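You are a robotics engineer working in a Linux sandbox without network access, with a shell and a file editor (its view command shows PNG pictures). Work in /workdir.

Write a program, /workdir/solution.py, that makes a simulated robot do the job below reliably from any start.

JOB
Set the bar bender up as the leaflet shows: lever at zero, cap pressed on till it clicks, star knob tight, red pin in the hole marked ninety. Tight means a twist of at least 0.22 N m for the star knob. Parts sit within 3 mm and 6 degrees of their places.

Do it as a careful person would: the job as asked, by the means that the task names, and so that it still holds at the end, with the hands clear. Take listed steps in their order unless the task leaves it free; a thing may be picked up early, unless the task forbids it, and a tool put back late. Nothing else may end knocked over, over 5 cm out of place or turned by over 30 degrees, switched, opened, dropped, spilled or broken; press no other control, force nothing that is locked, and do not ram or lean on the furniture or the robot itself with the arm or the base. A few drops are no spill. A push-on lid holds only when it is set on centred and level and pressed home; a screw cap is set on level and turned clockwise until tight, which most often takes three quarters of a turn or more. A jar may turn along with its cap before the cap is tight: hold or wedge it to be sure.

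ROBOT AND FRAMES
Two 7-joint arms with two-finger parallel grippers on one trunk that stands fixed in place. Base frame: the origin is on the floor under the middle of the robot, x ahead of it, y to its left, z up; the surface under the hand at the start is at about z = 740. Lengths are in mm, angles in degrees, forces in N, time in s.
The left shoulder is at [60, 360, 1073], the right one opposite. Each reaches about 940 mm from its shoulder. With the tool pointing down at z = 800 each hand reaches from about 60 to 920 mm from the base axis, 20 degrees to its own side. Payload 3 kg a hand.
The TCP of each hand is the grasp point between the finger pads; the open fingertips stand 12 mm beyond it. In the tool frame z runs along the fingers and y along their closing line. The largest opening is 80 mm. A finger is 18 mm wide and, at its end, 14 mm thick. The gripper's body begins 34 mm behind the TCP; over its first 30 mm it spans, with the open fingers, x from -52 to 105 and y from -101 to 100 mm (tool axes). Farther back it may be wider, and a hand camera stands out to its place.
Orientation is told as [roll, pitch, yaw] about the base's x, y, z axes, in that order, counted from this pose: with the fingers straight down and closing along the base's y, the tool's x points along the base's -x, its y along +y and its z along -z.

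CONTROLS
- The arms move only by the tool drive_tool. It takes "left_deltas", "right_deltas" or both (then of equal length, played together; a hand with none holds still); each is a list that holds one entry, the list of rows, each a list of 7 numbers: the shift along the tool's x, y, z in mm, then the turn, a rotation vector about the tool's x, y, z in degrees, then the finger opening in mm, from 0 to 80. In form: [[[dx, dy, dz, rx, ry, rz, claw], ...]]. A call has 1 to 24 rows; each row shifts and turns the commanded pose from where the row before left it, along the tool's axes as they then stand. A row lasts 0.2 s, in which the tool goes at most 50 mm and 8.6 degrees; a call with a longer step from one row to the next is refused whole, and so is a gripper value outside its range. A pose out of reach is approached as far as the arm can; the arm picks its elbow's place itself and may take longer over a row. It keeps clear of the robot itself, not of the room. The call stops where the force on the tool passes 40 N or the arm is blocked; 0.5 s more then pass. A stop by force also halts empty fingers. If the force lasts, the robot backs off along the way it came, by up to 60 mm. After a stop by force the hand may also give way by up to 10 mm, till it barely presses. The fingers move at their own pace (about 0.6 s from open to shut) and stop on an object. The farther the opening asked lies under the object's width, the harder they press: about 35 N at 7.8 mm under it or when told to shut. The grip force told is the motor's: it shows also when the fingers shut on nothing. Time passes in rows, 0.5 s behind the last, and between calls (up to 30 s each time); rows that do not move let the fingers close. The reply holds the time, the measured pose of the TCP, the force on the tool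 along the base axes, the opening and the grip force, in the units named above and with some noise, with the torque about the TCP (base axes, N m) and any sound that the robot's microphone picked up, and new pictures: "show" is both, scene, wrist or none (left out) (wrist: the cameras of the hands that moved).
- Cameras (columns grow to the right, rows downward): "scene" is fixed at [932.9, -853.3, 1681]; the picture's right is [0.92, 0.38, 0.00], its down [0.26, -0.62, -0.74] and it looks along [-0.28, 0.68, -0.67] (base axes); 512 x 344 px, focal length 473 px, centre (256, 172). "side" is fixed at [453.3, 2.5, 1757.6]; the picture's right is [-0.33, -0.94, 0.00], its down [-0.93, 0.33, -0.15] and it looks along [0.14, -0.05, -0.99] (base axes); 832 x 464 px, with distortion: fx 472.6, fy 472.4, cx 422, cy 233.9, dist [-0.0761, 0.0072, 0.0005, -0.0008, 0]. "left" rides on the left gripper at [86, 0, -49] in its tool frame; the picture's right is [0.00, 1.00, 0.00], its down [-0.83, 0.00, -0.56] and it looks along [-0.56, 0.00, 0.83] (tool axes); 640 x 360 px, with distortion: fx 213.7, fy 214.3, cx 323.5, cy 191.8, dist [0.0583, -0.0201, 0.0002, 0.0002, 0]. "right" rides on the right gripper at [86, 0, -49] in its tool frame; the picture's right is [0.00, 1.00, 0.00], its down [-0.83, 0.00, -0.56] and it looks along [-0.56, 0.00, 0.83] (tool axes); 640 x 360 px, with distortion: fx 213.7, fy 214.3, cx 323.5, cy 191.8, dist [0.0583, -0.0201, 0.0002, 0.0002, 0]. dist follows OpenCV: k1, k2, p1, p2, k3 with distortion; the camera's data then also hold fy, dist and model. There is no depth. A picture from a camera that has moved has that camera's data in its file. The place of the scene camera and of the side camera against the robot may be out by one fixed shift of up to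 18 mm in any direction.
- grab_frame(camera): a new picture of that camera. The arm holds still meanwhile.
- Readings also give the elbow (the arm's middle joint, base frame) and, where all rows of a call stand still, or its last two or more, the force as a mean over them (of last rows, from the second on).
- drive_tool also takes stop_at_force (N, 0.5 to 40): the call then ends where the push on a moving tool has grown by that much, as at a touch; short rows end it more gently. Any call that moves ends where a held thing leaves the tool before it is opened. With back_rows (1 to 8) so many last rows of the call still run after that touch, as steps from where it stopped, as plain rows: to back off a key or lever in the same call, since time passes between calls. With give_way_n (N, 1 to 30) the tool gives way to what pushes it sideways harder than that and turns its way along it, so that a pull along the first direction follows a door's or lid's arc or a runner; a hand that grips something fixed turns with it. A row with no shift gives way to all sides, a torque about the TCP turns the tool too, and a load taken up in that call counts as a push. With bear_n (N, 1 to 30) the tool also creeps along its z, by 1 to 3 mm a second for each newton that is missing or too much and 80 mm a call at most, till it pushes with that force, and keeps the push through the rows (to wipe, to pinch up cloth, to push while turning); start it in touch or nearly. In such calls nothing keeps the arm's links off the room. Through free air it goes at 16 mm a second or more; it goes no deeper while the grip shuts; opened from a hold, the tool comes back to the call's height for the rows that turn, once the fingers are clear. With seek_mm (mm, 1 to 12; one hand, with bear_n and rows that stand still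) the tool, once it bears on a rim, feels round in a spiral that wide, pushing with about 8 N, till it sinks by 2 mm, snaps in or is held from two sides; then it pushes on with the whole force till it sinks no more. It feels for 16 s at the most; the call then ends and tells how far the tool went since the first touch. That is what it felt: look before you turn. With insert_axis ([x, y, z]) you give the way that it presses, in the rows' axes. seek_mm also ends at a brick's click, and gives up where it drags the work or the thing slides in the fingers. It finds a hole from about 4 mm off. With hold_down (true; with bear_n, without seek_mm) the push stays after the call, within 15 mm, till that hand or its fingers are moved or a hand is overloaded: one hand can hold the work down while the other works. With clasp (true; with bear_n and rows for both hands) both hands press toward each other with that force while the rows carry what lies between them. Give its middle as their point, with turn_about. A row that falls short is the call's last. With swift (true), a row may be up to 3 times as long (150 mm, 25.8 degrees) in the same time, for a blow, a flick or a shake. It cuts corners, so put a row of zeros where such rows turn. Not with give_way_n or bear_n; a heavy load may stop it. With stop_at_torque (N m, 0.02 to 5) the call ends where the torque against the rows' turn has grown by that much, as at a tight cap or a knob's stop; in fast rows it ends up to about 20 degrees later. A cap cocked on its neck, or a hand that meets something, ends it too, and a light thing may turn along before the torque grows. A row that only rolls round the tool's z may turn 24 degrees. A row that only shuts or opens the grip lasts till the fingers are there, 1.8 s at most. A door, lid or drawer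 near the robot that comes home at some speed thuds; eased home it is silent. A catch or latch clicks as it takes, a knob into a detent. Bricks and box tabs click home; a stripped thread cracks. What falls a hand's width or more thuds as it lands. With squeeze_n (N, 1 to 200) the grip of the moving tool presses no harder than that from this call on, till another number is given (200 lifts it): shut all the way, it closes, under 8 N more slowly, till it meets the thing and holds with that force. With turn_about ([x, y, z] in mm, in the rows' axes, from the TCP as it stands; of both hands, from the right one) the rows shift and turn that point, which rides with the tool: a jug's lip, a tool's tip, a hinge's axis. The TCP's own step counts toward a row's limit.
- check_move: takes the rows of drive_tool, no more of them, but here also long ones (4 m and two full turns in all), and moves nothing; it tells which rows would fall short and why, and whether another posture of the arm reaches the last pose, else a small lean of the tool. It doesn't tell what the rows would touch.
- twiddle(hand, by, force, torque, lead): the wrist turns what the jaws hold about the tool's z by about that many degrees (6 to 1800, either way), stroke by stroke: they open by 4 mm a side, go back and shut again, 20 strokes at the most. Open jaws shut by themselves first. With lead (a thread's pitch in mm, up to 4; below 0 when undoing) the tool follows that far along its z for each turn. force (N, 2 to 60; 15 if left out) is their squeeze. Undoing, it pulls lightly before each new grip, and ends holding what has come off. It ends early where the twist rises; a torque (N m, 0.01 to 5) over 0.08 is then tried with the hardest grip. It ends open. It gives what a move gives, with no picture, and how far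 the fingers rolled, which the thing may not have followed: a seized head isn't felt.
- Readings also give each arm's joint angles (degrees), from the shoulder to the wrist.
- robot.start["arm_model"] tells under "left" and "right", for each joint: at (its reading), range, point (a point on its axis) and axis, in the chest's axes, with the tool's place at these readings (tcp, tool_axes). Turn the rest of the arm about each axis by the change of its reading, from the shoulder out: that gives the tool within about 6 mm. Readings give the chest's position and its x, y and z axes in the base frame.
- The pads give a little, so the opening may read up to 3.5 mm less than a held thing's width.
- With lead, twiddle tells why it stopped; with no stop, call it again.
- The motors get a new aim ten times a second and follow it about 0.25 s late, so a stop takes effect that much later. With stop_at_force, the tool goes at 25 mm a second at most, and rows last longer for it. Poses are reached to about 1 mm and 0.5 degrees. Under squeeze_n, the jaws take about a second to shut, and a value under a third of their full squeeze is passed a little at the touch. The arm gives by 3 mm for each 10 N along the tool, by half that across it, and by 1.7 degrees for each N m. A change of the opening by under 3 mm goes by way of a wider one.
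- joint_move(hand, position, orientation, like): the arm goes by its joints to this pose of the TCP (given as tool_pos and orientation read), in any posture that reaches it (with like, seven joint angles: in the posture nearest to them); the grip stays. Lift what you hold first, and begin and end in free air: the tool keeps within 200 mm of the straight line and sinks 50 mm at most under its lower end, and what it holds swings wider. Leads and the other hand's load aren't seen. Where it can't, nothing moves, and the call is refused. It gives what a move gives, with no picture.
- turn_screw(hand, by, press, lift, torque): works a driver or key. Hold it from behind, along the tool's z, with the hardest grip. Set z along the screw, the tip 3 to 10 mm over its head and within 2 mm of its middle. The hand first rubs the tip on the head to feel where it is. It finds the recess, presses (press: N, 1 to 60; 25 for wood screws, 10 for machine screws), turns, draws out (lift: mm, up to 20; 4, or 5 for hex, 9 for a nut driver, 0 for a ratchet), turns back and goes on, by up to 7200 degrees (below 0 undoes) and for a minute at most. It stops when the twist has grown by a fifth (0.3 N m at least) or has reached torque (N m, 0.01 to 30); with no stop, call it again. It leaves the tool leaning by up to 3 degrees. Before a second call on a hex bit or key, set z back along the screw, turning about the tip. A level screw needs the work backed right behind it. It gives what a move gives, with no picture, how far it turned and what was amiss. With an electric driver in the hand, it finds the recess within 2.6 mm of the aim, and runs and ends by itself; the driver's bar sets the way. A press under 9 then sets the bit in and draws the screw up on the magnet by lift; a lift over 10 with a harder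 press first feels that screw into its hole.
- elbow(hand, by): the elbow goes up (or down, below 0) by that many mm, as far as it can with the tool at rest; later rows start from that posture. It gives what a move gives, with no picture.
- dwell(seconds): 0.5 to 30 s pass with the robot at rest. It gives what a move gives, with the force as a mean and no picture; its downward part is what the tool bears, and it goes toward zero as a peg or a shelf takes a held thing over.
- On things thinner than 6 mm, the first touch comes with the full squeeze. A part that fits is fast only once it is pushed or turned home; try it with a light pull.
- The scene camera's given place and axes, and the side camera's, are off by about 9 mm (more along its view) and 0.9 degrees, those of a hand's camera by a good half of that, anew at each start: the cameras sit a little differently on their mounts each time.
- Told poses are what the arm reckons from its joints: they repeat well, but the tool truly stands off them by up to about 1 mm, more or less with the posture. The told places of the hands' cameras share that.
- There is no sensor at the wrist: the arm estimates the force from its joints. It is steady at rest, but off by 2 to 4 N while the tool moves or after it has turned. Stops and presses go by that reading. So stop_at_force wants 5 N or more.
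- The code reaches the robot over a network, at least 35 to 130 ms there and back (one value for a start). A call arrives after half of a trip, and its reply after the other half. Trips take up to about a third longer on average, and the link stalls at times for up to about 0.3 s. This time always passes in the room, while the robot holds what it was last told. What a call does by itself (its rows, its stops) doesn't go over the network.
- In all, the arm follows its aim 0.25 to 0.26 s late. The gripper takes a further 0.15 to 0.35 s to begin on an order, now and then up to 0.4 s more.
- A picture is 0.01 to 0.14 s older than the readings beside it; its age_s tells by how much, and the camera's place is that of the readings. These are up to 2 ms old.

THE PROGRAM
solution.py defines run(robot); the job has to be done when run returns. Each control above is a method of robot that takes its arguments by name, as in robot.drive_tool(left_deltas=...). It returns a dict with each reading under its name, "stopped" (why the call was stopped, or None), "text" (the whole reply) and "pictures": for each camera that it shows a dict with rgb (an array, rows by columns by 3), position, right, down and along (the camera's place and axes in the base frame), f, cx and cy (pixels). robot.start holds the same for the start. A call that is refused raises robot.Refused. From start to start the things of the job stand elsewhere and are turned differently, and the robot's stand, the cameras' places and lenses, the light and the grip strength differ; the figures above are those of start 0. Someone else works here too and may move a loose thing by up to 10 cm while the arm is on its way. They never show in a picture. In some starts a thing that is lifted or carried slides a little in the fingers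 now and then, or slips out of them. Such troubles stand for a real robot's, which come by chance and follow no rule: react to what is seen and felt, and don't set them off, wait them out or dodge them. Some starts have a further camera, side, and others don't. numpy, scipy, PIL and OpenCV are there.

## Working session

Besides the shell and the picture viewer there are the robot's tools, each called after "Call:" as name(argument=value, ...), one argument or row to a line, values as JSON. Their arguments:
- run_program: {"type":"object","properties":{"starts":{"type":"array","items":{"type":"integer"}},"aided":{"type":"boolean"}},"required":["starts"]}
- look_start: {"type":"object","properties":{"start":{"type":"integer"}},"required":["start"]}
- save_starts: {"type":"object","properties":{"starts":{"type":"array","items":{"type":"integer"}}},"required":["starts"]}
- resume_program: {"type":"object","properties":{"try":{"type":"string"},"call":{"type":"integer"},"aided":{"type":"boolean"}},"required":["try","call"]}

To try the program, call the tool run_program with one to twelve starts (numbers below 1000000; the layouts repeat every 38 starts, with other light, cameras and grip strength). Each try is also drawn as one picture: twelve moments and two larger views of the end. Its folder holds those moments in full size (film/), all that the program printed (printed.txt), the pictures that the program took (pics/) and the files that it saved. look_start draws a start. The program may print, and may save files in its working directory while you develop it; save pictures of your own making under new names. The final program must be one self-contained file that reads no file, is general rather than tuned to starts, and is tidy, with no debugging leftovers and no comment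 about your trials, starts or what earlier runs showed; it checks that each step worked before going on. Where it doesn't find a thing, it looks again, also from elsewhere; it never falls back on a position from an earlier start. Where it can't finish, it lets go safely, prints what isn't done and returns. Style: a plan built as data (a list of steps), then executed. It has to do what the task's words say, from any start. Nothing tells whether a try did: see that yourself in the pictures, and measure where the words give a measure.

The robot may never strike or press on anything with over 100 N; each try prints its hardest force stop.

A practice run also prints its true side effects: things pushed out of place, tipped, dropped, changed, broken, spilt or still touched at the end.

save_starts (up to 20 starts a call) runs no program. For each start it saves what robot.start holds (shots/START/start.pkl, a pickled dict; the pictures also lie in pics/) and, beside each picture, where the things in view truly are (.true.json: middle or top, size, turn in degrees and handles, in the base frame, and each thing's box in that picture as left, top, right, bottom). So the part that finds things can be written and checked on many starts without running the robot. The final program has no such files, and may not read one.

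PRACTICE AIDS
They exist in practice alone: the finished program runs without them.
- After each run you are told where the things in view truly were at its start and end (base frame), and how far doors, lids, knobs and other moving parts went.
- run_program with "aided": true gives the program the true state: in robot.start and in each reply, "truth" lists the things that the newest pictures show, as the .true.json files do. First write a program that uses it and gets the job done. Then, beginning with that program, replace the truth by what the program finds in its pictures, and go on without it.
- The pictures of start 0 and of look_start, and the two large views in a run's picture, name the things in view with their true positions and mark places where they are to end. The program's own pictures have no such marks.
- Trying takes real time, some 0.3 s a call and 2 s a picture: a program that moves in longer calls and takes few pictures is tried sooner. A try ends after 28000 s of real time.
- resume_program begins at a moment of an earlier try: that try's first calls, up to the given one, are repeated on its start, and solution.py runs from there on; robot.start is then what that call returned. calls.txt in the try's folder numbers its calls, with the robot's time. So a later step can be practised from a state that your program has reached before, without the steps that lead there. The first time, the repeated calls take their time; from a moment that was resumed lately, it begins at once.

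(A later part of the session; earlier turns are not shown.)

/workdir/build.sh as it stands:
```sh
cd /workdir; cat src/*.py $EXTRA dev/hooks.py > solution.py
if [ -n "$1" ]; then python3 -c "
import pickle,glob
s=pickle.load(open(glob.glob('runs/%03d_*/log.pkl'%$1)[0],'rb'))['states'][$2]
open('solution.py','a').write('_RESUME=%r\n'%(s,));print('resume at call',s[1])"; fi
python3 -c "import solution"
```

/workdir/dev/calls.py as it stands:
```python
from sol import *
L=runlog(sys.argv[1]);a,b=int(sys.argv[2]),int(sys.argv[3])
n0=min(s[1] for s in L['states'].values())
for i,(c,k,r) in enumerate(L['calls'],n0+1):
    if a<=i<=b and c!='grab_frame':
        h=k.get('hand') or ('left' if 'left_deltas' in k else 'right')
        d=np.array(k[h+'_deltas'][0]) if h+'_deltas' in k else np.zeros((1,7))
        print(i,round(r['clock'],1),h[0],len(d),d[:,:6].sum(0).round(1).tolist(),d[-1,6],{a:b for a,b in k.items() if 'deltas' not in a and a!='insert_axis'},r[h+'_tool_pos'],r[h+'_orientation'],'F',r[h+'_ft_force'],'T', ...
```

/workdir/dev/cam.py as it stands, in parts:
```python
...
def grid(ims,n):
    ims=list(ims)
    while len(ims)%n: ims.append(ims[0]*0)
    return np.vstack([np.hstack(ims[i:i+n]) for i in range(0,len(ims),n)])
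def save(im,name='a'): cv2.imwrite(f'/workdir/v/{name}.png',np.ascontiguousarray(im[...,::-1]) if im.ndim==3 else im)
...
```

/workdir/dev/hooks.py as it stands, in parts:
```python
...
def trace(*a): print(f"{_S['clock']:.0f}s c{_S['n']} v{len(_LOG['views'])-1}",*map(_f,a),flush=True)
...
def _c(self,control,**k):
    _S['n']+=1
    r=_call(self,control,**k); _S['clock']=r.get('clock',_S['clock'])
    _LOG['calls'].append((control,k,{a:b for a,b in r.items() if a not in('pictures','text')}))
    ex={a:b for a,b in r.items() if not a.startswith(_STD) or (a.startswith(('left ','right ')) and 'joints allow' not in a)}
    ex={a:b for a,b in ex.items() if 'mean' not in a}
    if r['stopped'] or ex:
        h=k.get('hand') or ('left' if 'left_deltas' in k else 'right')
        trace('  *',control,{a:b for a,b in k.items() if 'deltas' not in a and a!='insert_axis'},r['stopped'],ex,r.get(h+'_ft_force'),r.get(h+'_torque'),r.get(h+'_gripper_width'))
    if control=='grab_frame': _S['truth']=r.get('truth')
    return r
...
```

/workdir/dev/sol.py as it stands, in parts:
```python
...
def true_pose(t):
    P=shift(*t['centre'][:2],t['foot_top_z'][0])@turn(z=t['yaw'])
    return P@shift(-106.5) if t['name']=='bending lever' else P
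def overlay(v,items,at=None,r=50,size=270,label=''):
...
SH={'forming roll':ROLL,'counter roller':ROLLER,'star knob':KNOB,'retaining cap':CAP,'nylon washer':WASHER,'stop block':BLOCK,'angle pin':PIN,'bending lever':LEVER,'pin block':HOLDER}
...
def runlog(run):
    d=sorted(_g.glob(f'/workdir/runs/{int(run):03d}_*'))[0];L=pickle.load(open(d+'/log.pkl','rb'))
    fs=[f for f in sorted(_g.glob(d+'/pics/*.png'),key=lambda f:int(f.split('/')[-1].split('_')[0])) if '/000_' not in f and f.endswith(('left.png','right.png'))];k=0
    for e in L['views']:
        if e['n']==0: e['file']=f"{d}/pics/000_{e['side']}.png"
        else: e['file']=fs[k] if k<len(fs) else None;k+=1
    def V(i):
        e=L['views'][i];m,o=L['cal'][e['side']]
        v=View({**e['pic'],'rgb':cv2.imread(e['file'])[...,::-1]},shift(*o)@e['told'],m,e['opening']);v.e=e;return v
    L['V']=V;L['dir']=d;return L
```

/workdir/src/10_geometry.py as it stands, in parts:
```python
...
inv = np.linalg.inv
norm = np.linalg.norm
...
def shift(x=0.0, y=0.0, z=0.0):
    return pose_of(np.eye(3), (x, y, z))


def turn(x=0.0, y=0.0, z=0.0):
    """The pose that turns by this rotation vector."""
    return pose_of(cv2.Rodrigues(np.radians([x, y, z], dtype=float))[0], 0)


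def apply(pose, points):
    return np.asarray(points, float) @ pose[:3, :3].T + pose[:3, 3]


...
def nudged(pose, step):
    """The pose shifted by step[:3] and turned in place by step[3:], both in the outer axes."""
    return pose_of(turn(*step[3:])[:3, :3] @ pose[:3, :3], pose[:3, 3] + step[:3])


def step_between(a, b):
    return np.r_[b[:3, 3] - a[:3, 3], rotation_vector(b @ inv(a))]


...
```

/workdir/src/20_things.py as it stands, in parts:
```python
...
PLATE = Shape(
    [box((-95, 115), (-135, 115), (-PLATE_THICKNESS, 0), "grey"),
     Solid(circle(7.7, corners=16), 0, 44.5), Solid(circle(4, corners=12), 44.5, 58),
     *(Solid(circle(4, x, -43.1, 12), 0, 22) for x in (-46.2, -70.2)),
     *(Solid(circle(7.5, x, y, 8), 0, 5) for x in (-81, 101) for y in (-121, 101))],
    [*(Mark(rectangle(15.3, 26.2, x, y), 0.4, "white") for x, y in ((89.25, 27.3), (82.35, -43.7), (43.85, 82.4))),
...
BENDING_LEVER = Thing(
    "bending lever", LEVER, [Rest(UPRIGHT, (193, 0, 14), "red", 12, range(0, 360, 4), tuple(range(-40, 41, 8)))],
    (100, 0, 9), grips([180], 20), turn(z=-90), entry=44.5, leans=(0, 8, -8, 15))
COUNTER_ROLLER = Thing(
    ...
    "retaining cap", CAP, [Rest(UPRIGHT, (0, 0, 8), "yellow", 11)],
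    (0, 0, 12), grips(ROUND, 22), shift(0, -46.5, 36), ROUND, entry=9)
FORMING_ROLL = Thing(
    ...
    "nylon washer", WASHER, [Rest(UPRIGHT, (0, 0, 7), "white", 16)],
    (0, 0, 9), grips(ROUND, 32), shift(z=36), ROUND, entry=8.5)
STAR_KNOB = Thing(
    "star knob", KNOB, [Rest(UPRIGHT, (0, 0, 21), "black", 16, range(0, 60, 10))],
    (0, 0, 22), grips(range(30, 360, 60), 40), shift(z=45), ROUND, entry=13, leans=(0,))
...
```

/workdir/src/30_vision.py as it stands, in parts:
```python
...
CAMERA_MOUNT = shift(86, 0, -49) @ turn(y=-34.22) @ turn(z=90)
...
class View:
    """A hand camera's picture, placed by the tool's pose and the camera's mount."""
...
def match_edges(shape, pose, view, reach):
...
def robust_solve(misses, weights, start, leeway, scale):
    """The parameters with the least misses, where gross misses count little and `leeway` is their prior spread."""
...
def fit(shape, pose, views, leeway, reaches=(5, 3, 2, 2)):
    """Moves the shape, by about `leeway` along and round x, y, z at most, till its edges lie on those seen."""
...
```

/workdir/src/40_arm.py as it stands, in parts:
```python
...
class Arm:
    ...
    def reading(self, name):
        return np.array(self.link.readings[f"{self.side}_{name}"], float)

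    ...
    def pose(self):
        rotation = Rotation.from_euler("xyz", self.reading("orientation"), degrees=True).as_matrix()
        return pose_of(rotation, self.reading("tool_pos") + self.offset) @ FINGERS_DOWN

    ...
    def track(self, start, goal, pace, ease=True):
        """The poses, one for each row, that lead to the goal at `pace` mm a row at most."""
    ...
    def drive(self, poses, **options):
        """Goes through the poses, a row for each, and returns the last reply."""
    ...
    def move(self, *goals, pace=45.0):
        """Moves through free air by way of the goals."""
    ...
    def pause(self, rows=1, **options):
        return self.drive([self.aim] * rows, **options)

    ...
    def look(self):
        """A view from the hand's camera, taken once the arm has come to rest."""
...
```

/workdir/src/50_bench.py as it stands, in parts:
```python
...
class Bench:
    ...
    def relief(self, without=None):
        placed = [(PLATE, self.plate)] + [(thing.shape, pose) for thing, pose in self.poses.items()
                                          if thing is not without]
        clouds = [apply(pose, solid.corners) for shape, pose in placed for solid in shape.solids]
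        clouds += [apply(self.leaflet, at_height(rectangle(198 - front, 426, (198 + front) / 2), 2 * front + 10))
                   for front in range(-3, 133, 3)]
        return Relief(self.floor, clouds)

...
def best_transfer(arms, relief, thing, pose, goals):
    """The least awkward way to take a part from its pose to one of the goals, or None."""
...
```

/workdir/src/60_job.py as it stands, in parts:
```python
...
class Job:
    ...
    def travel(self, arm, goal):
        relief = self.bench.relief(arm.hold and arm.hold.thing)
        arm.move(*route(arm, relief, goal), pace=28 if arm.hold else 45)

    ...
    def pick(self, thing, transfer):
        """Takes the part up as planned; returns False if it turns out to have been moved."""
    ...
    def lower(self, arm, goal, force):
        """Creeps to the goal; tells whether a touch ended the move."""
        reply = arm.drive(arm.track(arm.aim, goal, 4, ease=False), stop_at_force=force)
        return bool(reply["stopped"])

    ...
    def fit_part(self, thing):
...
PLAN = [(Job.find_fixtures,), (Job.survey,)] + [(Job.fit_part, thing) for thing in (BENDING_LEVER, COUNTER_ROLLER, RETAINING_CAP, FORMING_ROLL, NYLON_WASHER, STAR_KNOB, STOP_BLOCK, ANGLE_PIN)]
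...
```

Call:
resume_program(
  try="006_start3",
  call=60,
  aided=true,
)

```text
start 3: the program ran to its end; ended at 145 s after 35 calls; force stops 0; side effects: bend lever is still touched; picture: runs/007_start3/film.png
truly, at the start (base frame, mm): bending lever middle [602.0, -209.0, 762.0], turned 14.0 degrees; counter roller middle [516.0, -82.0, 753.0], turned -50.0 degrees; forming roll middle [466.0, 290.0, 753.0], turned -134.0 degrees; nylon washer middle [594.0, 322.0, 744.0], turned 59.0 degrees; stop block middle [794.0, -319.0, 758.0], turned -15.0 degrees; angle pin middle [828.0, -263.0, 768.0], turned 100.0 degrees; retaining cap middle [591.0, 193.0, 747.0], turned 25.0 degrees; star knob middle [699.0, 241.0, 754.0], turned -171.0 degrees; pin block middle [705.0, -320.0, 755.0], turned -90.0 degrees
truly, at the end (base frame, mm): bending lever middle [655.0, -77.0, 779.0], turned -90.0 degrees; counter roller middle [516.0, -82.0, 753.0], turned -50.0 degrees; forming roll middle [466.0, 290.0, 753.0], turned -134.0 degrees; nylon washer middle [594.0, 322.0, 744.0], turned 59.0 degrees; stop block middle [794.0, -319.0, 758.0], turned -15.0 degrees; angle pin middle [828.0, -263.0, 768.0], turned 100.0 degrees; retaining cap middle [591.0, 193.0, 747.0], turned 25.0 degrees; star knob middle [699.0, 241.0, 754.0], turned -171.0 degrees; leaflet middle [915.0, -12.0, 873.0], turned -94.0 degrees; pin block middle [705.0, -320.0, 755.0], turned -90.0 degrees
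 lean 0 v>
111s c64 v0 near bending lever 0.72 <499.5 -234.9 740.1 yaw 14.4> [1.50 1.01 0 0 0 0.07]
115s c68 v1 near bending lever 0.69 <499.4 -234.9 740.1 yaw 14.4> [-0.04 0.04 0 0 0 -0.00]
119s c70 v1 grip 9.90 21.3 [-0.08 -1.01 -0.11 0.02 -0.10 0.03]
120s c72 v2   truth held [602.0, -209.0, 762.0] 14.00 tilt 0 err(tool) [0.45 0.82 0.58]
120s c72 v2 hold 0.62 [-1.58 47.04 36.29] [-0.60 0.80 0.48 0 0 0.19] free [-0.26 0.86 0.56 0 0.66 0] 9.90
120s c72 v2 grip [-0.70 -0.90 -1.90] [0.31 0.24 0] 9.90 [-156.78 -264.53 -16.48 0 0 104.19]
123s c73 v2 lift [2.00 0.10 -5.90] [-0.04 0.61 -0.10] 9.90 [-156.60 -264.78 13.64 -0.16 -0.02 104.19]
124s c76 v3   truth held [602.0, -209.0, 792.0] 14.00 tilt 0 err(tool) [0.73 -0.08 0.01]
124s c76 v3 hold 0.61 [-0.97 46.87 35.72] [0.61 -0.17 -0.57 -0.78 1.07 -0.69] free [-0.16 0.32 0.04 0 0.38 0] 9.90
131s c77 v3 over [0.80 2.30 -7.90] [0.24 0.18 -0.42] 9.90 [-0.22 -0.52 67.04 0.07 0.07 0.27]
132s c79 v4   truth held [656.0, -76.0, 846.0] -89.00 tilt 1 err(tool) [-0.34 1.03 -0.41]
132s c79 v4 hold 0.61 [-0.60 47.46 36.05] [0.36 0.59 0.33 0.40 -1.36 -0.77] free [-1.93 2.05 1.99 0 -2.38 0] 9.90
133s c80 v4 50 [0.50 -1.00 -4.40] [0.39 -0.07 0.08] 9.90 [0.88 -0.42 48.95 -0.13 -0.07 0.05]
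134s c81 v4 46 [0.30 0.30 -6.00] [0.29 0.03 0] 9.90 [0.68 -0.22 45.45 -0.13 -0.07 0.05]
136s c84 v5   truth held [654.0, -77.0, 824.0] -90.00 tilt 0 err(tool) [1.50 -0.08 -0.61]
136s c84 v5 hold 0.61 [-0.38 47.32 35.91] [0.22 -0.14 -0.14 -0.20 -0.10 -0.27] free [-0.07 -0.02 0 0 -0.29 0] 9.90
137s c85 v5 43 [-1.20 1.20 -4.30] [0.19 -0.23 0.03] 9.90 [0.28 -0.56 42.23 -0.03 -0.08 0.05]
138s c86 v5 40 [0.40 3.10 -2.90] [0.36 0.07 0.05] 10.30 [0.18 -0.30 39.61 0.07 -0.08 0.05]
139s c88 v6   truth held [655.0, -77.0, 818.0] -90.00 tilt 1 err(tool) [0.59 -0.31 -0.02]
139s c88 v6 hold 0.64 [-0.42 47.66 35.56] [0.18 0.20 -0.49 -0.55 -0.23 -0.16] free [0.34 0.36 -0.35 0 -0.26 0] 10.30
140s c89 v6 30 [0.50 3.00 -5.10] [0.25 0.08 0.01] 10.30 [0.78 -0.50 29.31 0.07 -0.08 0.05]
142s c90 v6 15 [-0.60 1.80 -4.10] [0.49 0.08 -0.02] 10.30 [0.38 -0.36 14.83 -0.03 -0.08 0.05]
142s c92 v7   truth held [655.0, -77.0, 792.0] -90.00 tilt 1 err(tool) [0.79 -0.20 1.28]
142s c92 v7 hold 0.61 [-0.09 47.76 34.90] [0.51 0.30 -1.15 -1.14 0.34 -0.10] free [0.16 -0.38 2.18 0 3.86 0] 10.30
144s c93 v7 0 [1.40 3.60 -2.20] [0.22 0.14 0] 9.90 [0.09 -0.52 -0.15 -0.13 -0.07 0.15]
145s c95 v8   truth held [655.0, -77.0, 779.0] -90.00 tilt 0 err(tool) [0.70 -0.17 -0.31]
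real 45 cpu 3
```

```bash
cd /workdir; sed -i 's/(100, 0, 9), grips(\[180\], 20), turn(z=-90), entry=44.5, leans=(0, 8, -8, 15))/(46.5, 0, 33), grips((90, 270), 10), turn(z=-90), entry=44.5, leans=(0, 10, -10, 20, -20))/; s/(0, 0, 9), grips(ROUND, 32)/(0, 0, 11.8), grips(ROUND, 32)/; s/(0, 0, 12), grips(ROUND, 22), shift(0, -46.5, 36)/(0, 0, 12.5), grips(ROUND, 22), shift(0, -46.5, 36)/' src/20_things.py
python3 - <<'E'
p='/workdir/dev/hooks.py';s=open(p).read()
s=s.replace("if 'mean' not in a}","if 'mean' not in a and a!='stops so far'}").replace("r['stopped'],ex,","(r['stopped'] or '').split(';')[0].replace('the force on the tool changed by as much as was asked','touch').replace('stopped in ',''),ex,")
open(p,'w').write(s)
E
cat > dev/x1.py <<'E'

def _x(self):
    bench=self.bench; thing=BENDING_LEVER; goal=bench.plate@thing.seat
    tr=best_transfer(self.arms,bench.relief(thing),thing,bench.poses[thing],[goal]); arm=tr.arm
    assert self.pick(thing,tr)
    def ft(l): trace(l,arm.reading('ft_force'),arm.reading('torque'),arm.opening,step_between(goal,arm.pose@arm.hold.pose))
    self.travel(arm,shift(z=thing.entry+24)@goal@inv(arm.hold.pose)); ft('over')
    for dx,dy in ((1.5,0),(0,1.5),(0,-1.5),(-2.7,0),(0,2.7),(0,-2.7)):
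        arm.move(shift(dx,dy,52)@goal@inv(arm.hold.pose),pace=5)
        s=self.lower(arm,shift(dx,dy,38)@goal@inv(arm.hold.pose),6); ft((dx,dy))
        arm.look()
        if s or arm.opening>11:
            arm.pause(3,bear_n=5,seek_mm=3.5); ft('seek'); arm.look()
        arm.drive(arm.track(arm.aim,shift(0,0,50)@goal@inv(arm.hold.pose),4))
PLAN[2:]=[(_x,)]
E
EXTRA=dev/x1.py sh build.sh 6 2
```

```text
resume at call 60
```

Call:
resume_program(
  try="006_start3",
  call=60,
  aided=true,
)

```text
start 3: the program ran to its end; ended at 198 s after 54 calls; force stops 0; side effects: bend lever is still touched; picture: runs/008_start3/film.png
truly, at the start (base frame, mm): bending lever middle [602.0, -209.0, 762.0], turned 14.0 degrees; counter roller middle [516.0, -82.0, 753.0], turned -50.0 degrees; forming roll middle [466.0, 290.0, 753.0], turned -134.0 degrees; nylon washer middle [594.0, 322.0, 744.0], turned 59.0 degrees; stop block middle [794.0, -319.0, 758.0], turned -15.0 degrees; angle pin middle [828.0, -263.0, 768.0], turned 100.0 degrees; retaining cap middle [591.0, 193.0, 747.0], turned 25.0 degrees; star knob middle [699.0, 241.0, 754.0], turned -171.0 degrees; pin block middle [705.0, -320.0, 755.0], turned -90.0 degrees
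truly, at the end (base frame, mm): bending lever middle [657.0, -76.0, 827.0], turned -87.0 degrees; counter roller middle [516.0, -82.0, 753.0], turned -50.0 degrees; forming roll middle [466.0, 290.0, 753.0], turned -134.0 degrees; nylon washer middle [594.0, 322.0, 744.0], turned 59.0 degrees; stop block middle [794.0, -319.0, 758.0], turned -15.0 degrees; angle pin middle [828.0, -263.0, 768.0], turned 100.0 degrees; retaining cap middle [591.0, 193.0, 747.0], turned 25.0 degrees; star knob middle [699.0, 241.0, 754.0], turned -171.0 degrees; leaflet middle [915.0, -12.0, 873.0], turned -94.0 degrees; pin block middle [705.0, -320.0, 755.0], turned -90.0 degrees
7, -2.1, -5.4] [0.31, 0.16, 0.15] 9.90
135s c81 v3 (0, 1.5) [0.70 -2.10 -5.40] [0.31 0.16 0.15] 9.90 [0.06 1.09 42.96 0.10 -0.10 0.18]
136s c83 v4   truth held [655.0, -75.0, 821.0] -90.00 tilt 1 err(tool) [0.71 0.23 0.36]
142s c84 v4   * drive_tool {'bear_n': 5, 'seek_mm': 3.5} row 3 (right hand): it sank and bears again, or is held from two sides {'the right tool went since the first touch': [-0.7, -0.1, -42.4]} [0.5, -1.3, -1.3] [0.38, 0.12, 0.2] 9.90
142s c84 v4 seek [0.50 -1.30 -1.30] [0.38 0.12 0.20] 9.90 [0.27 0.10 -0.83 -0.50 -0.10 -0.32]
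143s c86 v5   truth held [654.0, -76.0, 779.0] -90.00 tilt 0 err(tool) [1.12 -0.15 -0.42]
150s c89 v5 (0, -1.5) [0.90 -0.10 -3.30] [0.32 0.10 0.30] 9.90 [1.11 -0.12 38.06 0.10 -0.30 -0.22]
151s c91 v6   truth held [656.0, -77.0, 816.0] -90.00 tilt 1 err(tool) [-0.05 -0.36 0.56]
156s c94 v6   * drive_tool {'stop_at_force': 6} row 4 (right hand): touch {} [1.2, 2.1, -1.7] [-0.06, 0.15, 0.09] 10.30
156s c94 v6 (-2.7, 0) [1.20 2.10 -1.70] [-0.06 0.15 0.09] 10.30 [-2.05 1.80 42.95 0.10 0.10 0.28]
157s c97 v7   truth held [653.0, -76.0, 821.0] -89.00 tilt 1 err(tool) [-0.04 0.05 1.06]
170s c98 v7   * drive_tool {'bear_n': 5, 'seek_mm': 3.5} row 3 (right hand): it sank and bears again, or is held from two sides {'the right tool went since the first touch': [-1.9, -2.6, -15.3]} [1.1, -0.9, -0.1] [0.17, 0.1, 0.04] 10.30
170s c98 v7 seek [1.10 -0.90 -0.10] [0.17 0.10 0.04] 10.30 [-3.02 -0.34 30.07 3.20 -0.50 -0.51]
171s c100 v8   truth held [647.0, -77.0, 801.0] -94.00 tilt 5 err(tool) [4.33 0.59 1.78]
176s c103 v8   * drive_tool {'stop_at_force': 6} row 4 (right hand): touch {} [0.7, 0.9, -3.1] [0.17, 0.08, 0.06] 10.30
176s c103 v8 (0, 2.7) [0.70 0.90 -3.10] [0.17 0.08 0.06] 10.30 [-0.10 2.86 43.49 -0.10 0.10 -0.02]
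177s c105 v9   truth held [653.0, -73.0, 821.0] -92.00 tilt 1 err(tool) [2.55 0.49 1.37]
190s c106 v9   * drive_tool {'bear_n': 5, 'seek_mm': 3.5} row 3 (right hand): it sank and bears again, or is held from two sides {'the right tool went since the first touch': [-1.7, -3.4, -5.5]} [-0.7, -0.1, -0.3] [0.26, -0.07, 0.12] 11.80
190s c106 v9 seek [-0.70 -0.10 -0.30] [0.26 -0.07 0.12] 11.80 [0.59 0.65 38.91 1.60 -0.22 -1.82]
191s c108 v10   truth held [655.0, -74.0, 808.0] -89.00 tilt 9 err(tool) [-2.35 2.04 6.77]
195s c111 v10 (0, -2.7) [-0.30 -2.50 0.60] [0.45 -0.09 0.08] 11.00 [1.08 -3.38 40.62 0.30 0 0.08]
196s c113 v11   truth held [659.0, -79.0, 814.0] -86.00 tilt 5 err(tool) [-2.53 0.94 4.45]
real 89 cpu 3
```

```bash
cd /workdir; head -c -1900 runs/008*/printed.txt
```

```text
0s c60 v-1 == step 2
110s c63 v0 near bending lever 0.69 <499.2 -234.8 740.1 yaw 14.3> [1.21 1.14 0 0 0 -0.05]
115s c68 v1 near bending lever 0.70 <499.4 -234.8 740.1 yaw 14.3> [0.20 -0.02 0 0 0 0]
119s c70 v1 grip 9.90 21.0 [-0.25 -0.80 -0.31 -0.10 -0.02 0.05]
120s c72 v2   truth held [601.0, -209.0, 762.0] 14.00 tilt 0 err(tool) [0.01 1.63 0.59]
120s c72 v2 hold 0.66 [-1.67 47.10 36.22] [-0.86 1.04 0.53 0 0 0.17] free [-0.69 1.05 0.60 0 0.33 0] 9.90
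127s c74 v2 over [-1.00 3.20 -6.20] [0.11 -0.24 -0.28] 9.90 [-0.08 -0.11 68.06 0.10 -0.20 0.18]
130s c76 v2 (1.5, 0) [0.90 0.80 -2.40] [0.22 0.12 0.09] 9.90 [1.72 -0.24 38.04 0.20 -0.20 0.18]
131s c78 v3   truth held [658.0, -77.0, 816.0] -88.00 tilt 1 err(tool) [-0.76 -0.18 0.46]
135s c81 v3   * drive_tool {'stop_at_force': 6} row 4 (right hand): touch {} [0.7, -2.1, -5.4] [0.31, 0.16, 0.15] 9.90
135s c81 v3 (0, 1.5) [0.70 -2.10 -5.40] [0.31 0.16 0.15] 9.90 [0.06 1.09 42.96 0.10 -0.10 0.18]
136s c83 v4   truth held [655.0, -75.0, 821.0] -90.00 tilt 1 err(tool) [0.71 0.23 0.36]
142s c84 v4   * drive_tool {'bear_n': 5, 'seek_mm': 3.5} row 3 (right hand): it sank and bears again, or is held from two sides {'the right tool went since the first touch': [-0.7, -0.1, -42.4]} [0.5, -1.3, -1.3] [0.38, 0.12, 0.2] 9.90
142s c84 v4 seek [0.50 -1.30 -1.30] [0.38 0.12 0.20] 9.90 [0.27 0.10 -0.83 -0.50 -0.10 -0.32]
143s c86 v5   truth held [654.0, -76.0, 779.0] 
```

```bash
cd /workdir; cat > dev/x1.py <<'E'

def _x(self):
    self.bench.poses[STAR_KNOB]=shift(699,241,740.1)@turn(z=-171)
    self.fit_part(BENDING_LEVER)
PLAN[2]=(_x,)
E
EXTRA=dev/x1.py sh build.sh 6 2
```

```text
resume at call 60
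```

Call:
resume_program(
  try="006_start3",
  call=60,
  aided=true,
)

```text
start 3: the program ran to its end; ended at 267 s after 108 calls; force stops 0; side effects: none; picture: runs/009_start3/film.png
truly, at the start (base frame, mm): bending lever middle [602.0, -209.0, 762.0], turned 14.0 degrees; counter roller middle [516.0, -82.0, 753.0], turned -50.0 degrees; forming roll middle [466.0, 290.0, 753.0], turned -134.0 degrees; nylon washer middle [594.0, 322.0, 744.0], turned 59.0 degrees; stop block middle [794.0, -319.0, 758.0], turned -15.0 degrees; angle pin middle [828.0, -263.0, 768.0], turned 100.0 degrees; retaining cap middle [591.0, 193.0, 747.0], turned 25.0 degrees; star knob middle [699.0, 241.0, 754.0], turned -171.0 degrees; pin block middle [705.0, -320.0, 755.0], turned -90.0 degrees
truly, at the end (base frame, mm): bending lever middle [654.0, -77.0, 778.0], turned -91.0 degrees; counter roller middle [654.0, -18.0, 779.0], turned -18.0 degrees; forming roll middle [655.0, 30.0, 779.0], turned 161.0 degrees; nylon washer middle [594.0, 322.0, 744.0], turned 59.0 degrees; stop block middle [794.0, -319.0, 758.0], turned -15.0 degrees; angle pin middle [828.0, -263.0, 768.0], turned 100.0 degrees; retaining cap middle [655.0, -17.0, 801.0], turned 43.0 degrees; star knob middle [699.0, 241.0, 754.0], turned -171.0 degrees; leaflet middle [915.0, -12.0, 873.0], turned -94.0 degrees; pin block middle [705.0, -320.0, 755.0], turned -90.0 degrees
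line [0.54 -0.41 -0.22 0.14 0.01 -0.08]
205s c133 v17 line [0.54 -0.51 -0.62 0.14 0.01 -0.08]
207s c134 v17 down [0.76 -0.63 1.18 0.08 -0.07 -0.08]
207s c136 v18   truth held [655.0, -17.0, 801.0] 43.00 tilt 0 err(tool) [0.66 -0.03 -0.34]
210s c137 v18   * drive_tool {}  {'heard': 'snap'} [1.8, 0.0, -0.2] [-0.01, 0.09, 0.01] 30.40
216s c144 v20 seated retaining cap 0.83 [0.19 -0.25 1.62 0 0 0.31]
216s c144 v20 == step 5
216s c144 v20 plan forming roll left 1.71 <466.6 289.9 760.1 yaw -14.9 lean 0 v> 68 <655.4 30.1 786.1 yaw -80.0 lean -0 v>
222s c148 v21 near forming roll 0.73 <466.4 289.9 740.1 yaw 5.1> [-0.19 -0.05 0 0 0 0]
227s c153 v22 near forming roll 0.73 <466.9 289.7 740.1 yaw 5.1> [0.48 -0.20 0 0 0 0]
231s c155 v22 grip 49.80 21.6 [0.90 0.09 -0.46 -0.05 -0.19 -0.20]
232s c157 v23   truth held [467.0, 290.0, 753.0] -134.00 tilt 0 err(tool) [0.01 0.33 0.09]
232s c157 v23 hold 0.76 [0.49 0.06 19.50] [-0.42 0.38 -0.03 0 0 0] free [0.30 0.52 -0.41 0 0.80 0] 49.80
239s c160 v24   truth held [656.0, 31.0, 838.0] 161.00 tilt 0 err(tool) [1.26 -0.21 -0.18]
239s c160 v24 hold 0.77 [0.88 0.10 19.24] [0.38 0.05 -0.26 0 0 0] free [0.82 0.06 -0.46 0 0.13 0] 49.80
240s c161 v24 line [1.26 -0.93 -0.11 0.02 -0.10 0.00]
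241s c162 v24 line [1.26 -0.93 -0.61 0.02 -0.10 0.00]
243s c163 v24   * drive_tool {'stop_at_force': 8} row 3 (left hand): touch {} [-0.9, -1.7, -3.5] [0.08, -0.01, -0.04] 49.80
243s c163 v24 down [0.56 -0.73 33.19 0.02 -0.10 0.00]
262s c164 v24   * drive_tool {'bear_n': 10, 'seek_mm': 3}  {'the left tool went since the first touch': [0.0, 0.3, -0.3]} [-2.1, -2.4, 5.6] [-0.16, 0.18, -0.04] 49.80
262s c164 v24 seek [0.33 0.10 0 0.71 0.02 -0.70]
263s c166 v25   truth held [655.0, 30.0, 779.0] 161.00 tilt 0 err(tool) [0.05 -0.70 0.09]
Traceback (most recent call last):
  File "solution.py", line 1270, in run
    try: _run(robot)
         ~~~~^^^^^^^
  File "solution.py", line 1183, in run
    perform(job, step)
    ~~~~~~~^^^^^^^^^^^
  File "solution.py", line 1265, in perform
    return _perform(job,step)
  File "solution.py", line 1177, in perform
    step[0](job, *step[1:])
    ~~~~~~~^^^^^^^^^^^^^^^^
  File "solution.py", line 1164, in fit_part
    arm.move(shift(z=45) @ arm.aim, pace=12)
    ~~~~~~~~^^^^^^^^^^^^^^^^^^^^^^^^^^^^^^^^
  File "solution.py", line 759, in move
    raise Setback(f"the {self.side} hand fell short by {norm(miss[:3]):.0f} mm ({reply['stopped']})")
<run_path>.Setback: the left hand fell short by 4 mm (None)

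real 191 cpu 12
```

```bash
cd /workdir; head -c -1900 runs/009*/printed.txt
```

```text
0s c60 v-1 == step 2
0s c60 v-1 plan bending lever right 4.19 <543.0 -224.5 776.1 yaw 104.3 lean 0 v> 28 <655.4 -16.4 792.1 yaw -0.0 lean 0 v>
110s c63 v0 near bending lever 0.68 <499.1 -234.8 740.1 yaw 14.2> [1.18 1.17 0 0 0 -0.06]
114s c67 v1 near bending lever 0.68 <499.3 -234.8 740.1 yaw 14.2> [0.16 -0.06 0 0 0 0]
118s c69 v1 grip 9.90 20.6 [0 -0.78 -0.31 -0.10 -0.02 0.05]
119s c71 v2   truth held [602.0, -209.0, 762.0] 14.00 tilt 0 err(tool) [0.24 0.60 0.59]
119s c71 v2 hold 0.67 [-1.79 47.07 36.09] [-0.93 0.76 0.40 0 0 0.13] free [-0.66 0.79 0.44 0 0.60 0] 9.90
128s c76 v3   truth held [656.0, -77.0, 846.0] -89.00 tilt 1 err(tool) [-0.65 -0.16 0.18]
128s c76 v3 hold 0.61 [-1.17 47.98 36.16] [0.62 0.91 0.07 0 0 -1.16] free [-0.08 1.11 0.11 0 1.57 0] 9.90
130s c77 v3 line [-0.36 -0.40 -0.20 0.20 -0.10 0.07]
131s c78 v3 line [-0.26 -0.40 -0.40 0.20 -0.10 0.07]
134s c79 v3 down [0.03 0.61 -0.15 -0.10 -0.10 0.07]
135s c81 v4   truth held [654.0, -77.0, 779.0] -91.00 tilt 0 err(tool) [1.60 -1.30 -0.37]
143s c88 v6 seated bending lever 0.68 [0.34 -0.51 -0.91 0 0 -0.53]
143s c88 v6 == step 3
143s c88 v6 plan counter roller right 1.94 <516.8 -82.1 759.1 yaw 17.1 lean 0 v> 54 <654.8 -16.8 785.1 yaw 49.5 lean 0 v>
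147s c91 v7 near counter roller 0.72 <516.1 -81.6 740.1 yaw -12.9> [-0.70 0.60 0 0 0 0]
151s c95 v8 near counter roller 0.80 <516.9 -81.4 740.1 yaw -12.9> [0.84 0.16 0 0 0 0]
155s c97 v8 grip 35.70 21.3 [-0.47 -0.77 -0.61 0 0 0.09]
156s c99 v9   truth held [516.0, -82.0, 753.0] -51.00 tilt 0 err(tool) [1.08 -0.30 0.09]
156s c99 v9 hold 0.80 [-0.80 0.15 18.36] [-0.12 -0.44 -0.04 0 0 0] free [0.46 -0.51 -0.32 0 1.11 0] 35.70
161s c102 v10   truth held [654.0, -19.0, 838.0] -18.00 tilt 0 err(tool) [1.04 -0.39 -0.28]
161s c102 v10 hold 0.74 [-1.22 0.36 18.69] [-0.42 0.21 0.33 0 0 0] free [0.03 0.13 0.16 0 1.68 0] 35.70
163s c103 v10 line [-0.68 -0.94 -0.40 0 0 -0.15]
163s c104 v10 line [-0.36 -1.02 0.21 0.08 -0.06 -0.15]
166s c105 v10 down [-0.06 0.39 -0.29 0.08 -0.06 -0.05]
167s c107 v11   truth held [654.0, -18.0, 779.0] -18.00 tilt 0 err(tool) [1.67 -0.51 -0.21]
176s c115 v13 seated counter roller 0.59 [-0.29 -0.41 0.14 0 0 0.27]
176s c115 v13 == step 4
176s c115 v13 plan retaining cap left 2.51 <591.1 192.7 755.6 yaw -58.1 lean 0 v> 40 <654.8 -16.8 807.6 yaw -40.5 lean -0 v>
188s c120 v14 near retaining cap 0.82 <591.4 192.3 740.1 yaw 1.9> [0.31 -0.41 0 0 0 0]
192s c124 v15 near retaining cap 0.88 <592.1 191.8 740.1 yaw 1.9> [0.68 -0.53 0 0 0 0]
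196s c126 v15 grip 21.30 21.2 [0.42 0.08 -0.66 -0.20 -0.24 0.02]
197s c128 v16   truth held [592.0, 193.0, 748.0] 25.00 tilt 0 err(tool) [1.17 0.61 -0.52]
197s c128 v16 hold 0.84 [0.31 0.05 14.61] [0.08 0.47 -0.23 0 0 0] free [1.31 0.64 -0.95 0 0.41 0] 21.30
202s c131 v17   truth held [654.0, -16.0, 832.0] 43.00 tilt 0 err(tool) [1.24 -0.53 -0.39]
202s c131 v17 hold 0.82 [0.78 0.32 14.75] [0.47 0.28 0.14 0 0 0] free [-1.05 0.16 1.04 0 -1.51 0] 21.30
204s c132 v17 line [0.54 -0.41 -0.22 0.14 0.01 -0.08]
205s c133 v17 line [0.54 -0.51 -0.62 0.14 0.01 -0.08]
207s c134 v17 down [0.76 -0.63 1.18 0.08 -0.07 -0.08]
207s c136 v18   truth held [655.0, -17.0, 801.0] 43.00 tilt 0 err(tool) [0.66 -0.03 -0.34]
210s c137 v18   * drive_tool {}  {'heard': 'snap'} [1.8, 0.0, -0.2] [-0.01, 0.09, 0.01] 30.40
216s c144 v20 seated retaining cap 0.83 [0.19 -0.25 1.62 0 0 0.31]
216s c144 v20 == step 5
216s c144 v20 plan forming roll left 1.71 <466.6 289.9 760.1 yaw -14.9 lean 0 v> 68 <655.4 30.1 786.1 yaw -80.0 lean -0 v>
222s c148 v21 near forming roll 0.73 <466.4 289.9 740
```

```bash
cd /workdir/dev; python3 calls.py 9 133 139; python3 calls.py 9 161 169; cat > t9.py <<'E'
from sol import *
import sol
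def mk(gamma):
    def snap(self, pixels, normals, reach):
        offsets = np.arange(-reach - 3, reach + 3.1, 0.5)
        lines = pixels[:, None] + normals[:, None] * offsets[:, None]
        sideways = (normals[:, ::-1] * (1, -1))[:, None]
        im=(self.rgb+20)**gamma if gamma!=1 else self.rgb+20
        profile = sum(cv2.remap(im, (lines + k * sideways).astype(np.float32), None, cv2.INTER_LINEAR, borderMode=cv2.BORDER_REPLICATE) for k in (-1, 0, 1)) / 3
        profile=(profile/profile.mean(1,keepdims=True)/gamma)@np.array([[.25,.5,.25],[1.5,-1.5,0],[0,-1,1]]).T
        slope = 2 * norm(gaussian_filter1d(profile, 1.6, axis=1, order=1, mode="nearest"), axis=2)
        before, here, after = slope[:, 5:-7], slope[:, 6:-6], slope[:, 7:-5]
        peaks = offsets[6:-6] + 0.25 * (before - after) / np.minimum(before - 2 * here + after, -1e-9)
        strength = np.where((here >= before) & (here > after), here, 0)
        best = (np.sqrt(strength) * np.exp(-0.7 * (offsets[6:-6] / reach) ** 2)).argmax(1)
        rows = np.arange(len(pixels))
        return np.clip(peaks[rows, best], -reach - 1, reach + 1), strength[rows, best]
    return snap
L=runlog(6);L9=runlog(9)
orig=View.snap
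for g in (0,0.5,1,2):
  View.snap=mk(g) if g else orig
  print('gamma',g)
  for side,use in (('left',[0,2,3,4,5,6,7,8,9]),('right',[1,10,11,12,13,14,15,16,17])):
    views=[L['V'](i) for i in use]; ms=[]
    for v in views:
        p=fit(PLATE,L['plate'],[v],(5,5,5,2,2,2),(4,2,2)); ms.append(match_edges(PLATE,p,v,2))
    rough=L['plate']
    def misses(values):
        for view in views: view.mount=nudged(CAMERA_MOUNT,values[6:])
        return np.concatenate([m.misses(nudged(rough,values[:6])) for m in ms])
    values,weights=np.zeros(12),np.concatenate([m.weights for m in ms])
    for scale in (20,3,1,1): values=robust_solve(misses,weights,values,(20,20,20,0,0,5,5,5,5,1,1,1),scale)
    print(side,values,np.median(abs(misses(values))).round(3))
    E=[];Pz=[]
    for LL in (L,L9):
      for i,e in enumerate(LL['views']):
        if e['side']==side and e['hold'] and e['hold'][0] in e['truth'] and e['truth'][e['hold'][0]]['tilt']==0 and 'lever' not in e['hold'][0]:
            v=LL['V'](i);v.mount=nudged(CAMERA_MOUNT,values[6:]);n,h=e['hold'];t=e['truth'][n]
            if t['foot_top_z'][0]<742:
                P=true_pose(t);P[2,3]=rough[2,3]+values[2]-16
                q=fit(SH[n],P,[v],(5,5,0,0,0,0),(6,4,2,2));q2=fit(SH[n],P,[v],(5,5,5,0,0,0),(6,4,2,2))
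                E.append([*(v.tool[:3,:3].T@(P-q)[:3,3])[:2],*(v.tool[:3,:3].T@(P-q2)[:3,3])])
            else:
                P=nudged(rough,values[:6]);q=fit(PLATE,P,[v],(3,3,3,0,0,0),(4,2,2));Pz.append(v.tool[:3,:3].T@(P-q)[:3,3])
    print('   held err',np.mean(E,0),len(E),'plate near',np.mean(Pz,0),np.std(Pz,0))
E
python3 t9.py
```

```text
133 205.1 l 1 [0.0, -0.0, 4.0, 0.0, 0.0, 0.0] 0.0 {'stop_at_force': 10} [655.8, -18.0, 817.0] [0.2, -0.2, -40.6] F [-0.2, 0.7, 0.6] T [-0.01, -0.08, 0.01] 21.3 20.8
134 206.6 l 4 [0.1, -0.0, 13.0, 0.0, 0.0, 0.0] 0.0 {'stop_at_force': 8} [656.0, -18.1, 807.8] [0.2, -0.3, -40.6] F [0.3, 1.3, 5.9] T [-0.07, 0.09, 0.02] 21.3 21.7
135 207.4 l 1 [0.0, 0.0, 0.0, 0.0, 0.0, 0.0] 0.0 {} [656.0, -18.1, 807.8] [0.2, -0.3, -40.6] F [0.3, 1.1, 6.2] T [-0.05, 0.09, 0.03] 21.3 21.1
137 209.5 l 2 [0.0, 0.0, 0.0, 0.0, 0.0, 0.0] 30.0 {} [655.9, -18.0, 807.9] [0.2, -0.2, -40.6] F [1.8, 0.0, -0.2] T [-0.01, 0.09, 0.01] 30.4 0.2
138 211.3 l 6 [-0.2, 0.1, -45.0, 0.0, 0.0, 0.0] 30.0 {} [655.6, -18.0, 848.9] [0.2, -0.2, -40.6] F [-0.1, 0.0, -3.7] T [0.05, 0.02, -0.11] 30.4 0.0
139 212.1 l 1 [0.0, 0.0, 0.0, 0.0, 0.0, 0.0] 30.0 {} [655.6, -18.0, 848.7] [0.2, -0.2, -40.6] F [0.3, 0.3, -3.3] T [0.06, 0.08, -0.15] 30.4 0.0
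161 240.5 l 5 [-0.3, -0.0, 18.3, 0.0, 0.0, 0.0] 0.0 {'stop_at_force': 10} [656.8, 28.4, 825.5] [0.1, -0.2, -80.2] F [-0.1, 0.7, -1.8] T [0.04, -0.08, -0.12] 49.8 21.3
162 241.3 l 1 [0.0, 0.0, 4.0, 0.0, 0.0, 0.0] 0.0 {'stop_at_force': 10} [656.8, 28.4, 821.0] [0.1, -0.2, -80.2] F [1.0, -1.1, -4.4] T [0.16, 0.05, 0.1] 49.8 21.0
163 242.6 l 10 [0.1, 0.0, 38.5, 0.0, 0.0, 0.0] 0.0 {'stop_at_force': 8} [656.1, 28.6, 818.3] [0.1, -0.2, -80.2] F [-0.9, -1.7, -3.5] T [0.08, -0.01, -0.04] 49.8 20.9
164 261.8 l 3 [0.0, 0.0, 0.0, 0.0, 0.0, 0.0] 0.0 {'bear_n': 10, 'seek_mm': 3} [655.9, 29.2, 785.1] [0.1, 0.5, -80.9] F [-2.1, -2.4, 5.6] T [-0.16, 0.18, -0.04] 49.8 21.1
165 262.6 l 1 [0.0, 0.0, 0.0, 0.0, 0.0, 0.0] 0.0 {} [655.9, 29.2, 785.1] [0.1, 0.5, -80.9] F [-2.0, -2.3, 5.1] T [-0.1, 0.09, -0.05] 49.8 21.1
167 265.1 l 2 [0.0, 0.0, 0.0, 0.0, 0.0, 0.0] 58.0 {} [655.8, 29.3, 785.2] [0.1, 0.5, -80.8] F [-1.1, -0.3, -0.3] T [-0.1, -0.08, -0.09] 57.8 0.1
168 266.9 l 6 [0.4, 0.1, -45.0, 0.0, 0.0, 0.0] 58.0 {} [655.2, 30.7, 826.5] [0.1, 0.5, -80.8] F [0.5, 0.3, -0.3] T [-0.06, 0.2, -0.13] 57.8 0.0
gamma 0
left [-0.    0.   -0.   -0.   -0.    0.06  6.13  2.68 -0.77 -0.21 -0.34  0.11] 0.337
   held err [ 0.06 -0.08 -0.35 -0.15  0.24] 5 plate near [-0.75 -0.05  0.18] [0.65 0.2  0.54]
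right [-0.   -0.    0.    0.   -0.   -0.06  1.76  1.52 -2.9  -0.05 -0.18  0.36] 0.37
   held err [-0.36 -0.01  1.18  0.07 -1.6 ] 2 plate near [ 0.48  0.4  -0.42] [0.47 0.38 0.85]
gamma 0.5
left [-0.01  0.03 -0.06 -0.   -0.    0.05  6.17  2.64 -0.77 -0.22 -0.35  0.11] 0.289
   held err [ 0.09 -0.08 -0.51 -0.21  0.39] 5 plate near [-0.66 -0.03  0.26] [0.61 0.19 0.51]
right [-0.02  0.05 -0.05  0.   -0.   -0.05  1.84  1.59 -2.91 -0.03 -0.19  0.36] 0.319
   held err [-0.34 -0.06  1.03  0.04 -1.4 ] 2 plate near [ 0.4   0.42 -0.3 ] [0.45 0.36 0.74]
gamma 1
left [-0.02  0.05 -0.09 -0.   -0.    0.05  6.2   2.6  -0.8  -0.23 -0.34  0.11] 0.241
   held err [ 0.13 -0.05 -0.55 -0.2   0.44] 5 plate near [-1.02 -0.06  0.34] [0.91 0.27 0.47]
right [-0.04  0.1  -0.1   0.   -0.   -0.05  1.91  1.67 -2.91 -0.01 -0.19  0.36] 0.251
   held err [-0.34 -0.11  0.88 -0.04 -1.24] 2 plate near [ 0.28  0.28 -0.16] [0.42 0.16 0.62]
gamma 2
left [-0.05  0.1  -0.18 -0.   -0.    0.05  6.26  2.55 -0.83 -0.24 -0.34  0.11] 0.215
   held err [ 0.14  0.11 -0.02 -0.16 -0.09] 5 plate near [-0.97 -0.16  0.36] [0.75 0.23 0.42]
right [-0.07  0.17 -0.18 -0.   -0.   -0.05  2.02  1.78 -2.94  0.02 -0.2   0.37] 0.195
   held err [-0.27 -0.17  0.56 -0.12 -0.81] 2 plate near [ 0.43  0.09 -0.36] [0.26 0.11 0.35]
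```

```bash
cd /workdir/dev; ls ../runs/009*/pics | head -8; ls ../runs/009*/pics | wc -l; ls ../runs/006*/pics | wc -l; cat > t10.py <<'E'
from sol import *
ims=[]
for run,ids in ((6,(27,28,34,41,48)),(9,(2,3,9,10,16,17,18,23,24,25))):
  L=runlog(run)
  for i in ids:
    v=L['V'](i);n,h=v.e['hold'];P=v.tool@h
    ims.append(overlay(v,[(SH[n],P)],at=apply(P,(0,0,5)),r=40,size=320,label=f'{run} {i}'))
save(grid(ims,5))
E
python3 t10.py
```

```text
077_right.json
077_right.png
081_right.json
081_right.png
085_right.json
085_right.png
090_right.json
090_right.png
54
102
```

View /workdir/v/a.png

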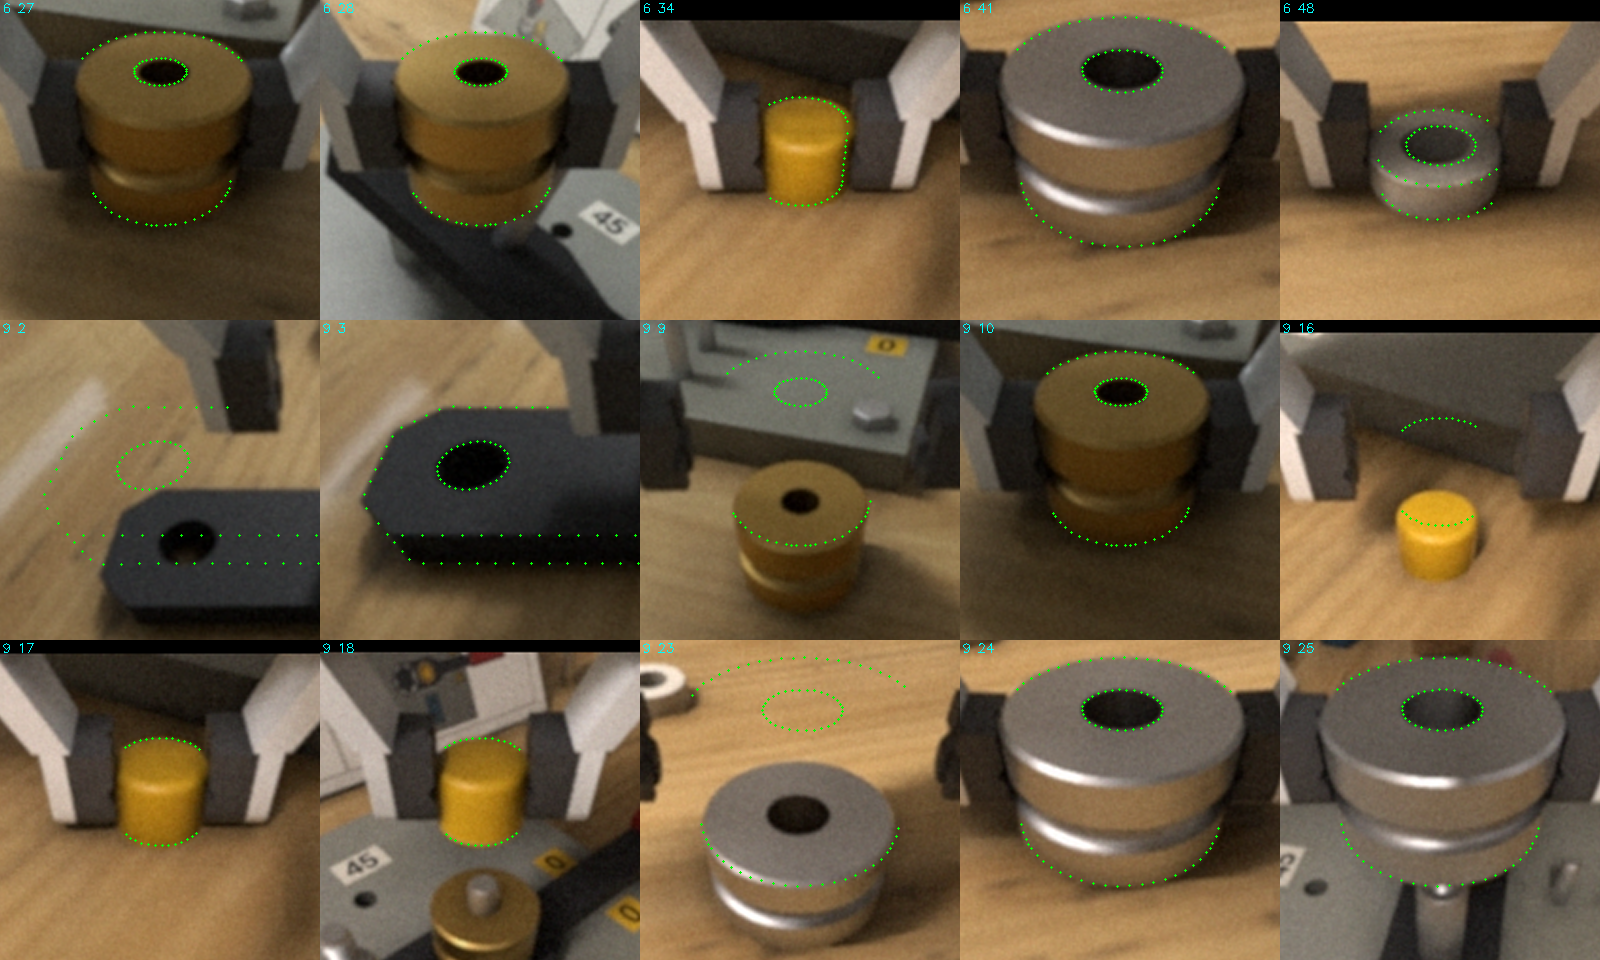

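```bash
cd /workdir/dev; python3 - <<'E'
s=open('sol.py').read()
s=s.replace("'right.png'))];k=0","'right.png'))];k=len(fs)-sum(e['n']>0 for e in L['views'])")
open('sol.py','w').write(s)
E
sed -i 's/for g in (0,0.5,1,2)/for g in (0,1.6,2.2,3)/' t9.py; python3 t9.py
```

```text
gamma 0
left [-0.    0.   -0.   -0.   -0.    0.06  6.13  2.68 -0.77 -0.21 -0.34  0.11] 0.337
   held err [ 1.09 -0.04  0.61 -0.05  0.29] 5 plate near [-0.17 -0.08  0.11] [0.12 0.06 0.13]
right [-0.   -0.    0.    0.   -0.   -0.06  1.76  1.52 -2.9  -0.05 -0.18  0.36] 0.37
   held err [ 1.18  0.33  1.25  0.33 -0.04] 2 plate near [ 0.34 -0.06 -0.05] [0.05 0.14 0.08]
gamma 1.6
left [-0.04  0.08 -0.13 -0.   -0.    0.05  6.23  2.57 -0.83 -0.24 -0.34  0.11] 0.214
   held err [1.17 0.06 0.31 0.01 0.5 ] 5 plate near [-0.2  -0.07  0.27] [0.13 0.06 0.13]
right [-0.06  0.15 -0.14  0.   -0.   -0.05  1.97  1.74 -2.94  0.01 -0.19  0.36] 0.193
   held err [ 1.15  0.24  1.31  0.25 -0.09] 2 plate near [ 0.26 -0.04  0.02] [0.02 0.14 0.15]
gamma 2.2
left [-0.06  0.11 -0.2  -0.   -0.    0.05  6.27  2.54 -0.83 -0.25 -0.33  0.11] 0.22
   held err [1.16 0.12 0.16 0.03 0.58] 5 plate near [-0.21 -0.08  0.32] [0.13 0.06 0.12]
right [-0.08  0.18 -0.2  -0.   -0.   -0.05  2.04  1.8  -2.95  0.02 -0.2   0.37] 0.203
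   held err [ 1.18  0.24  1.31  0.24 -0.08] 2 plate near [ 0.23 -0.02  0.03] [0.02 0.15 0.17]
gamma 3
left [-0.09  0.15 -0.31 -0.    0.    0.06  6.34  2.5  -0.79 -0.25 -0.33  0.11] 0.261
   held err [ 1.1   0.18 -0.06  0.05  0.69] 5 plate near [-0.23 -0.09  0.39] [0.14 0.06 0.12]
right [-0.12  0.21 -0.28 -0.   -0.   -0.05  2.14  1.86 -2.96  0.04 -0.2   0.37] 0.238
   held err [ 1.22  0.2   1.42  0.2  -0.11] 2 plate near [0.21 0.   0.05] [0.04 0.16 0.2 ]
```

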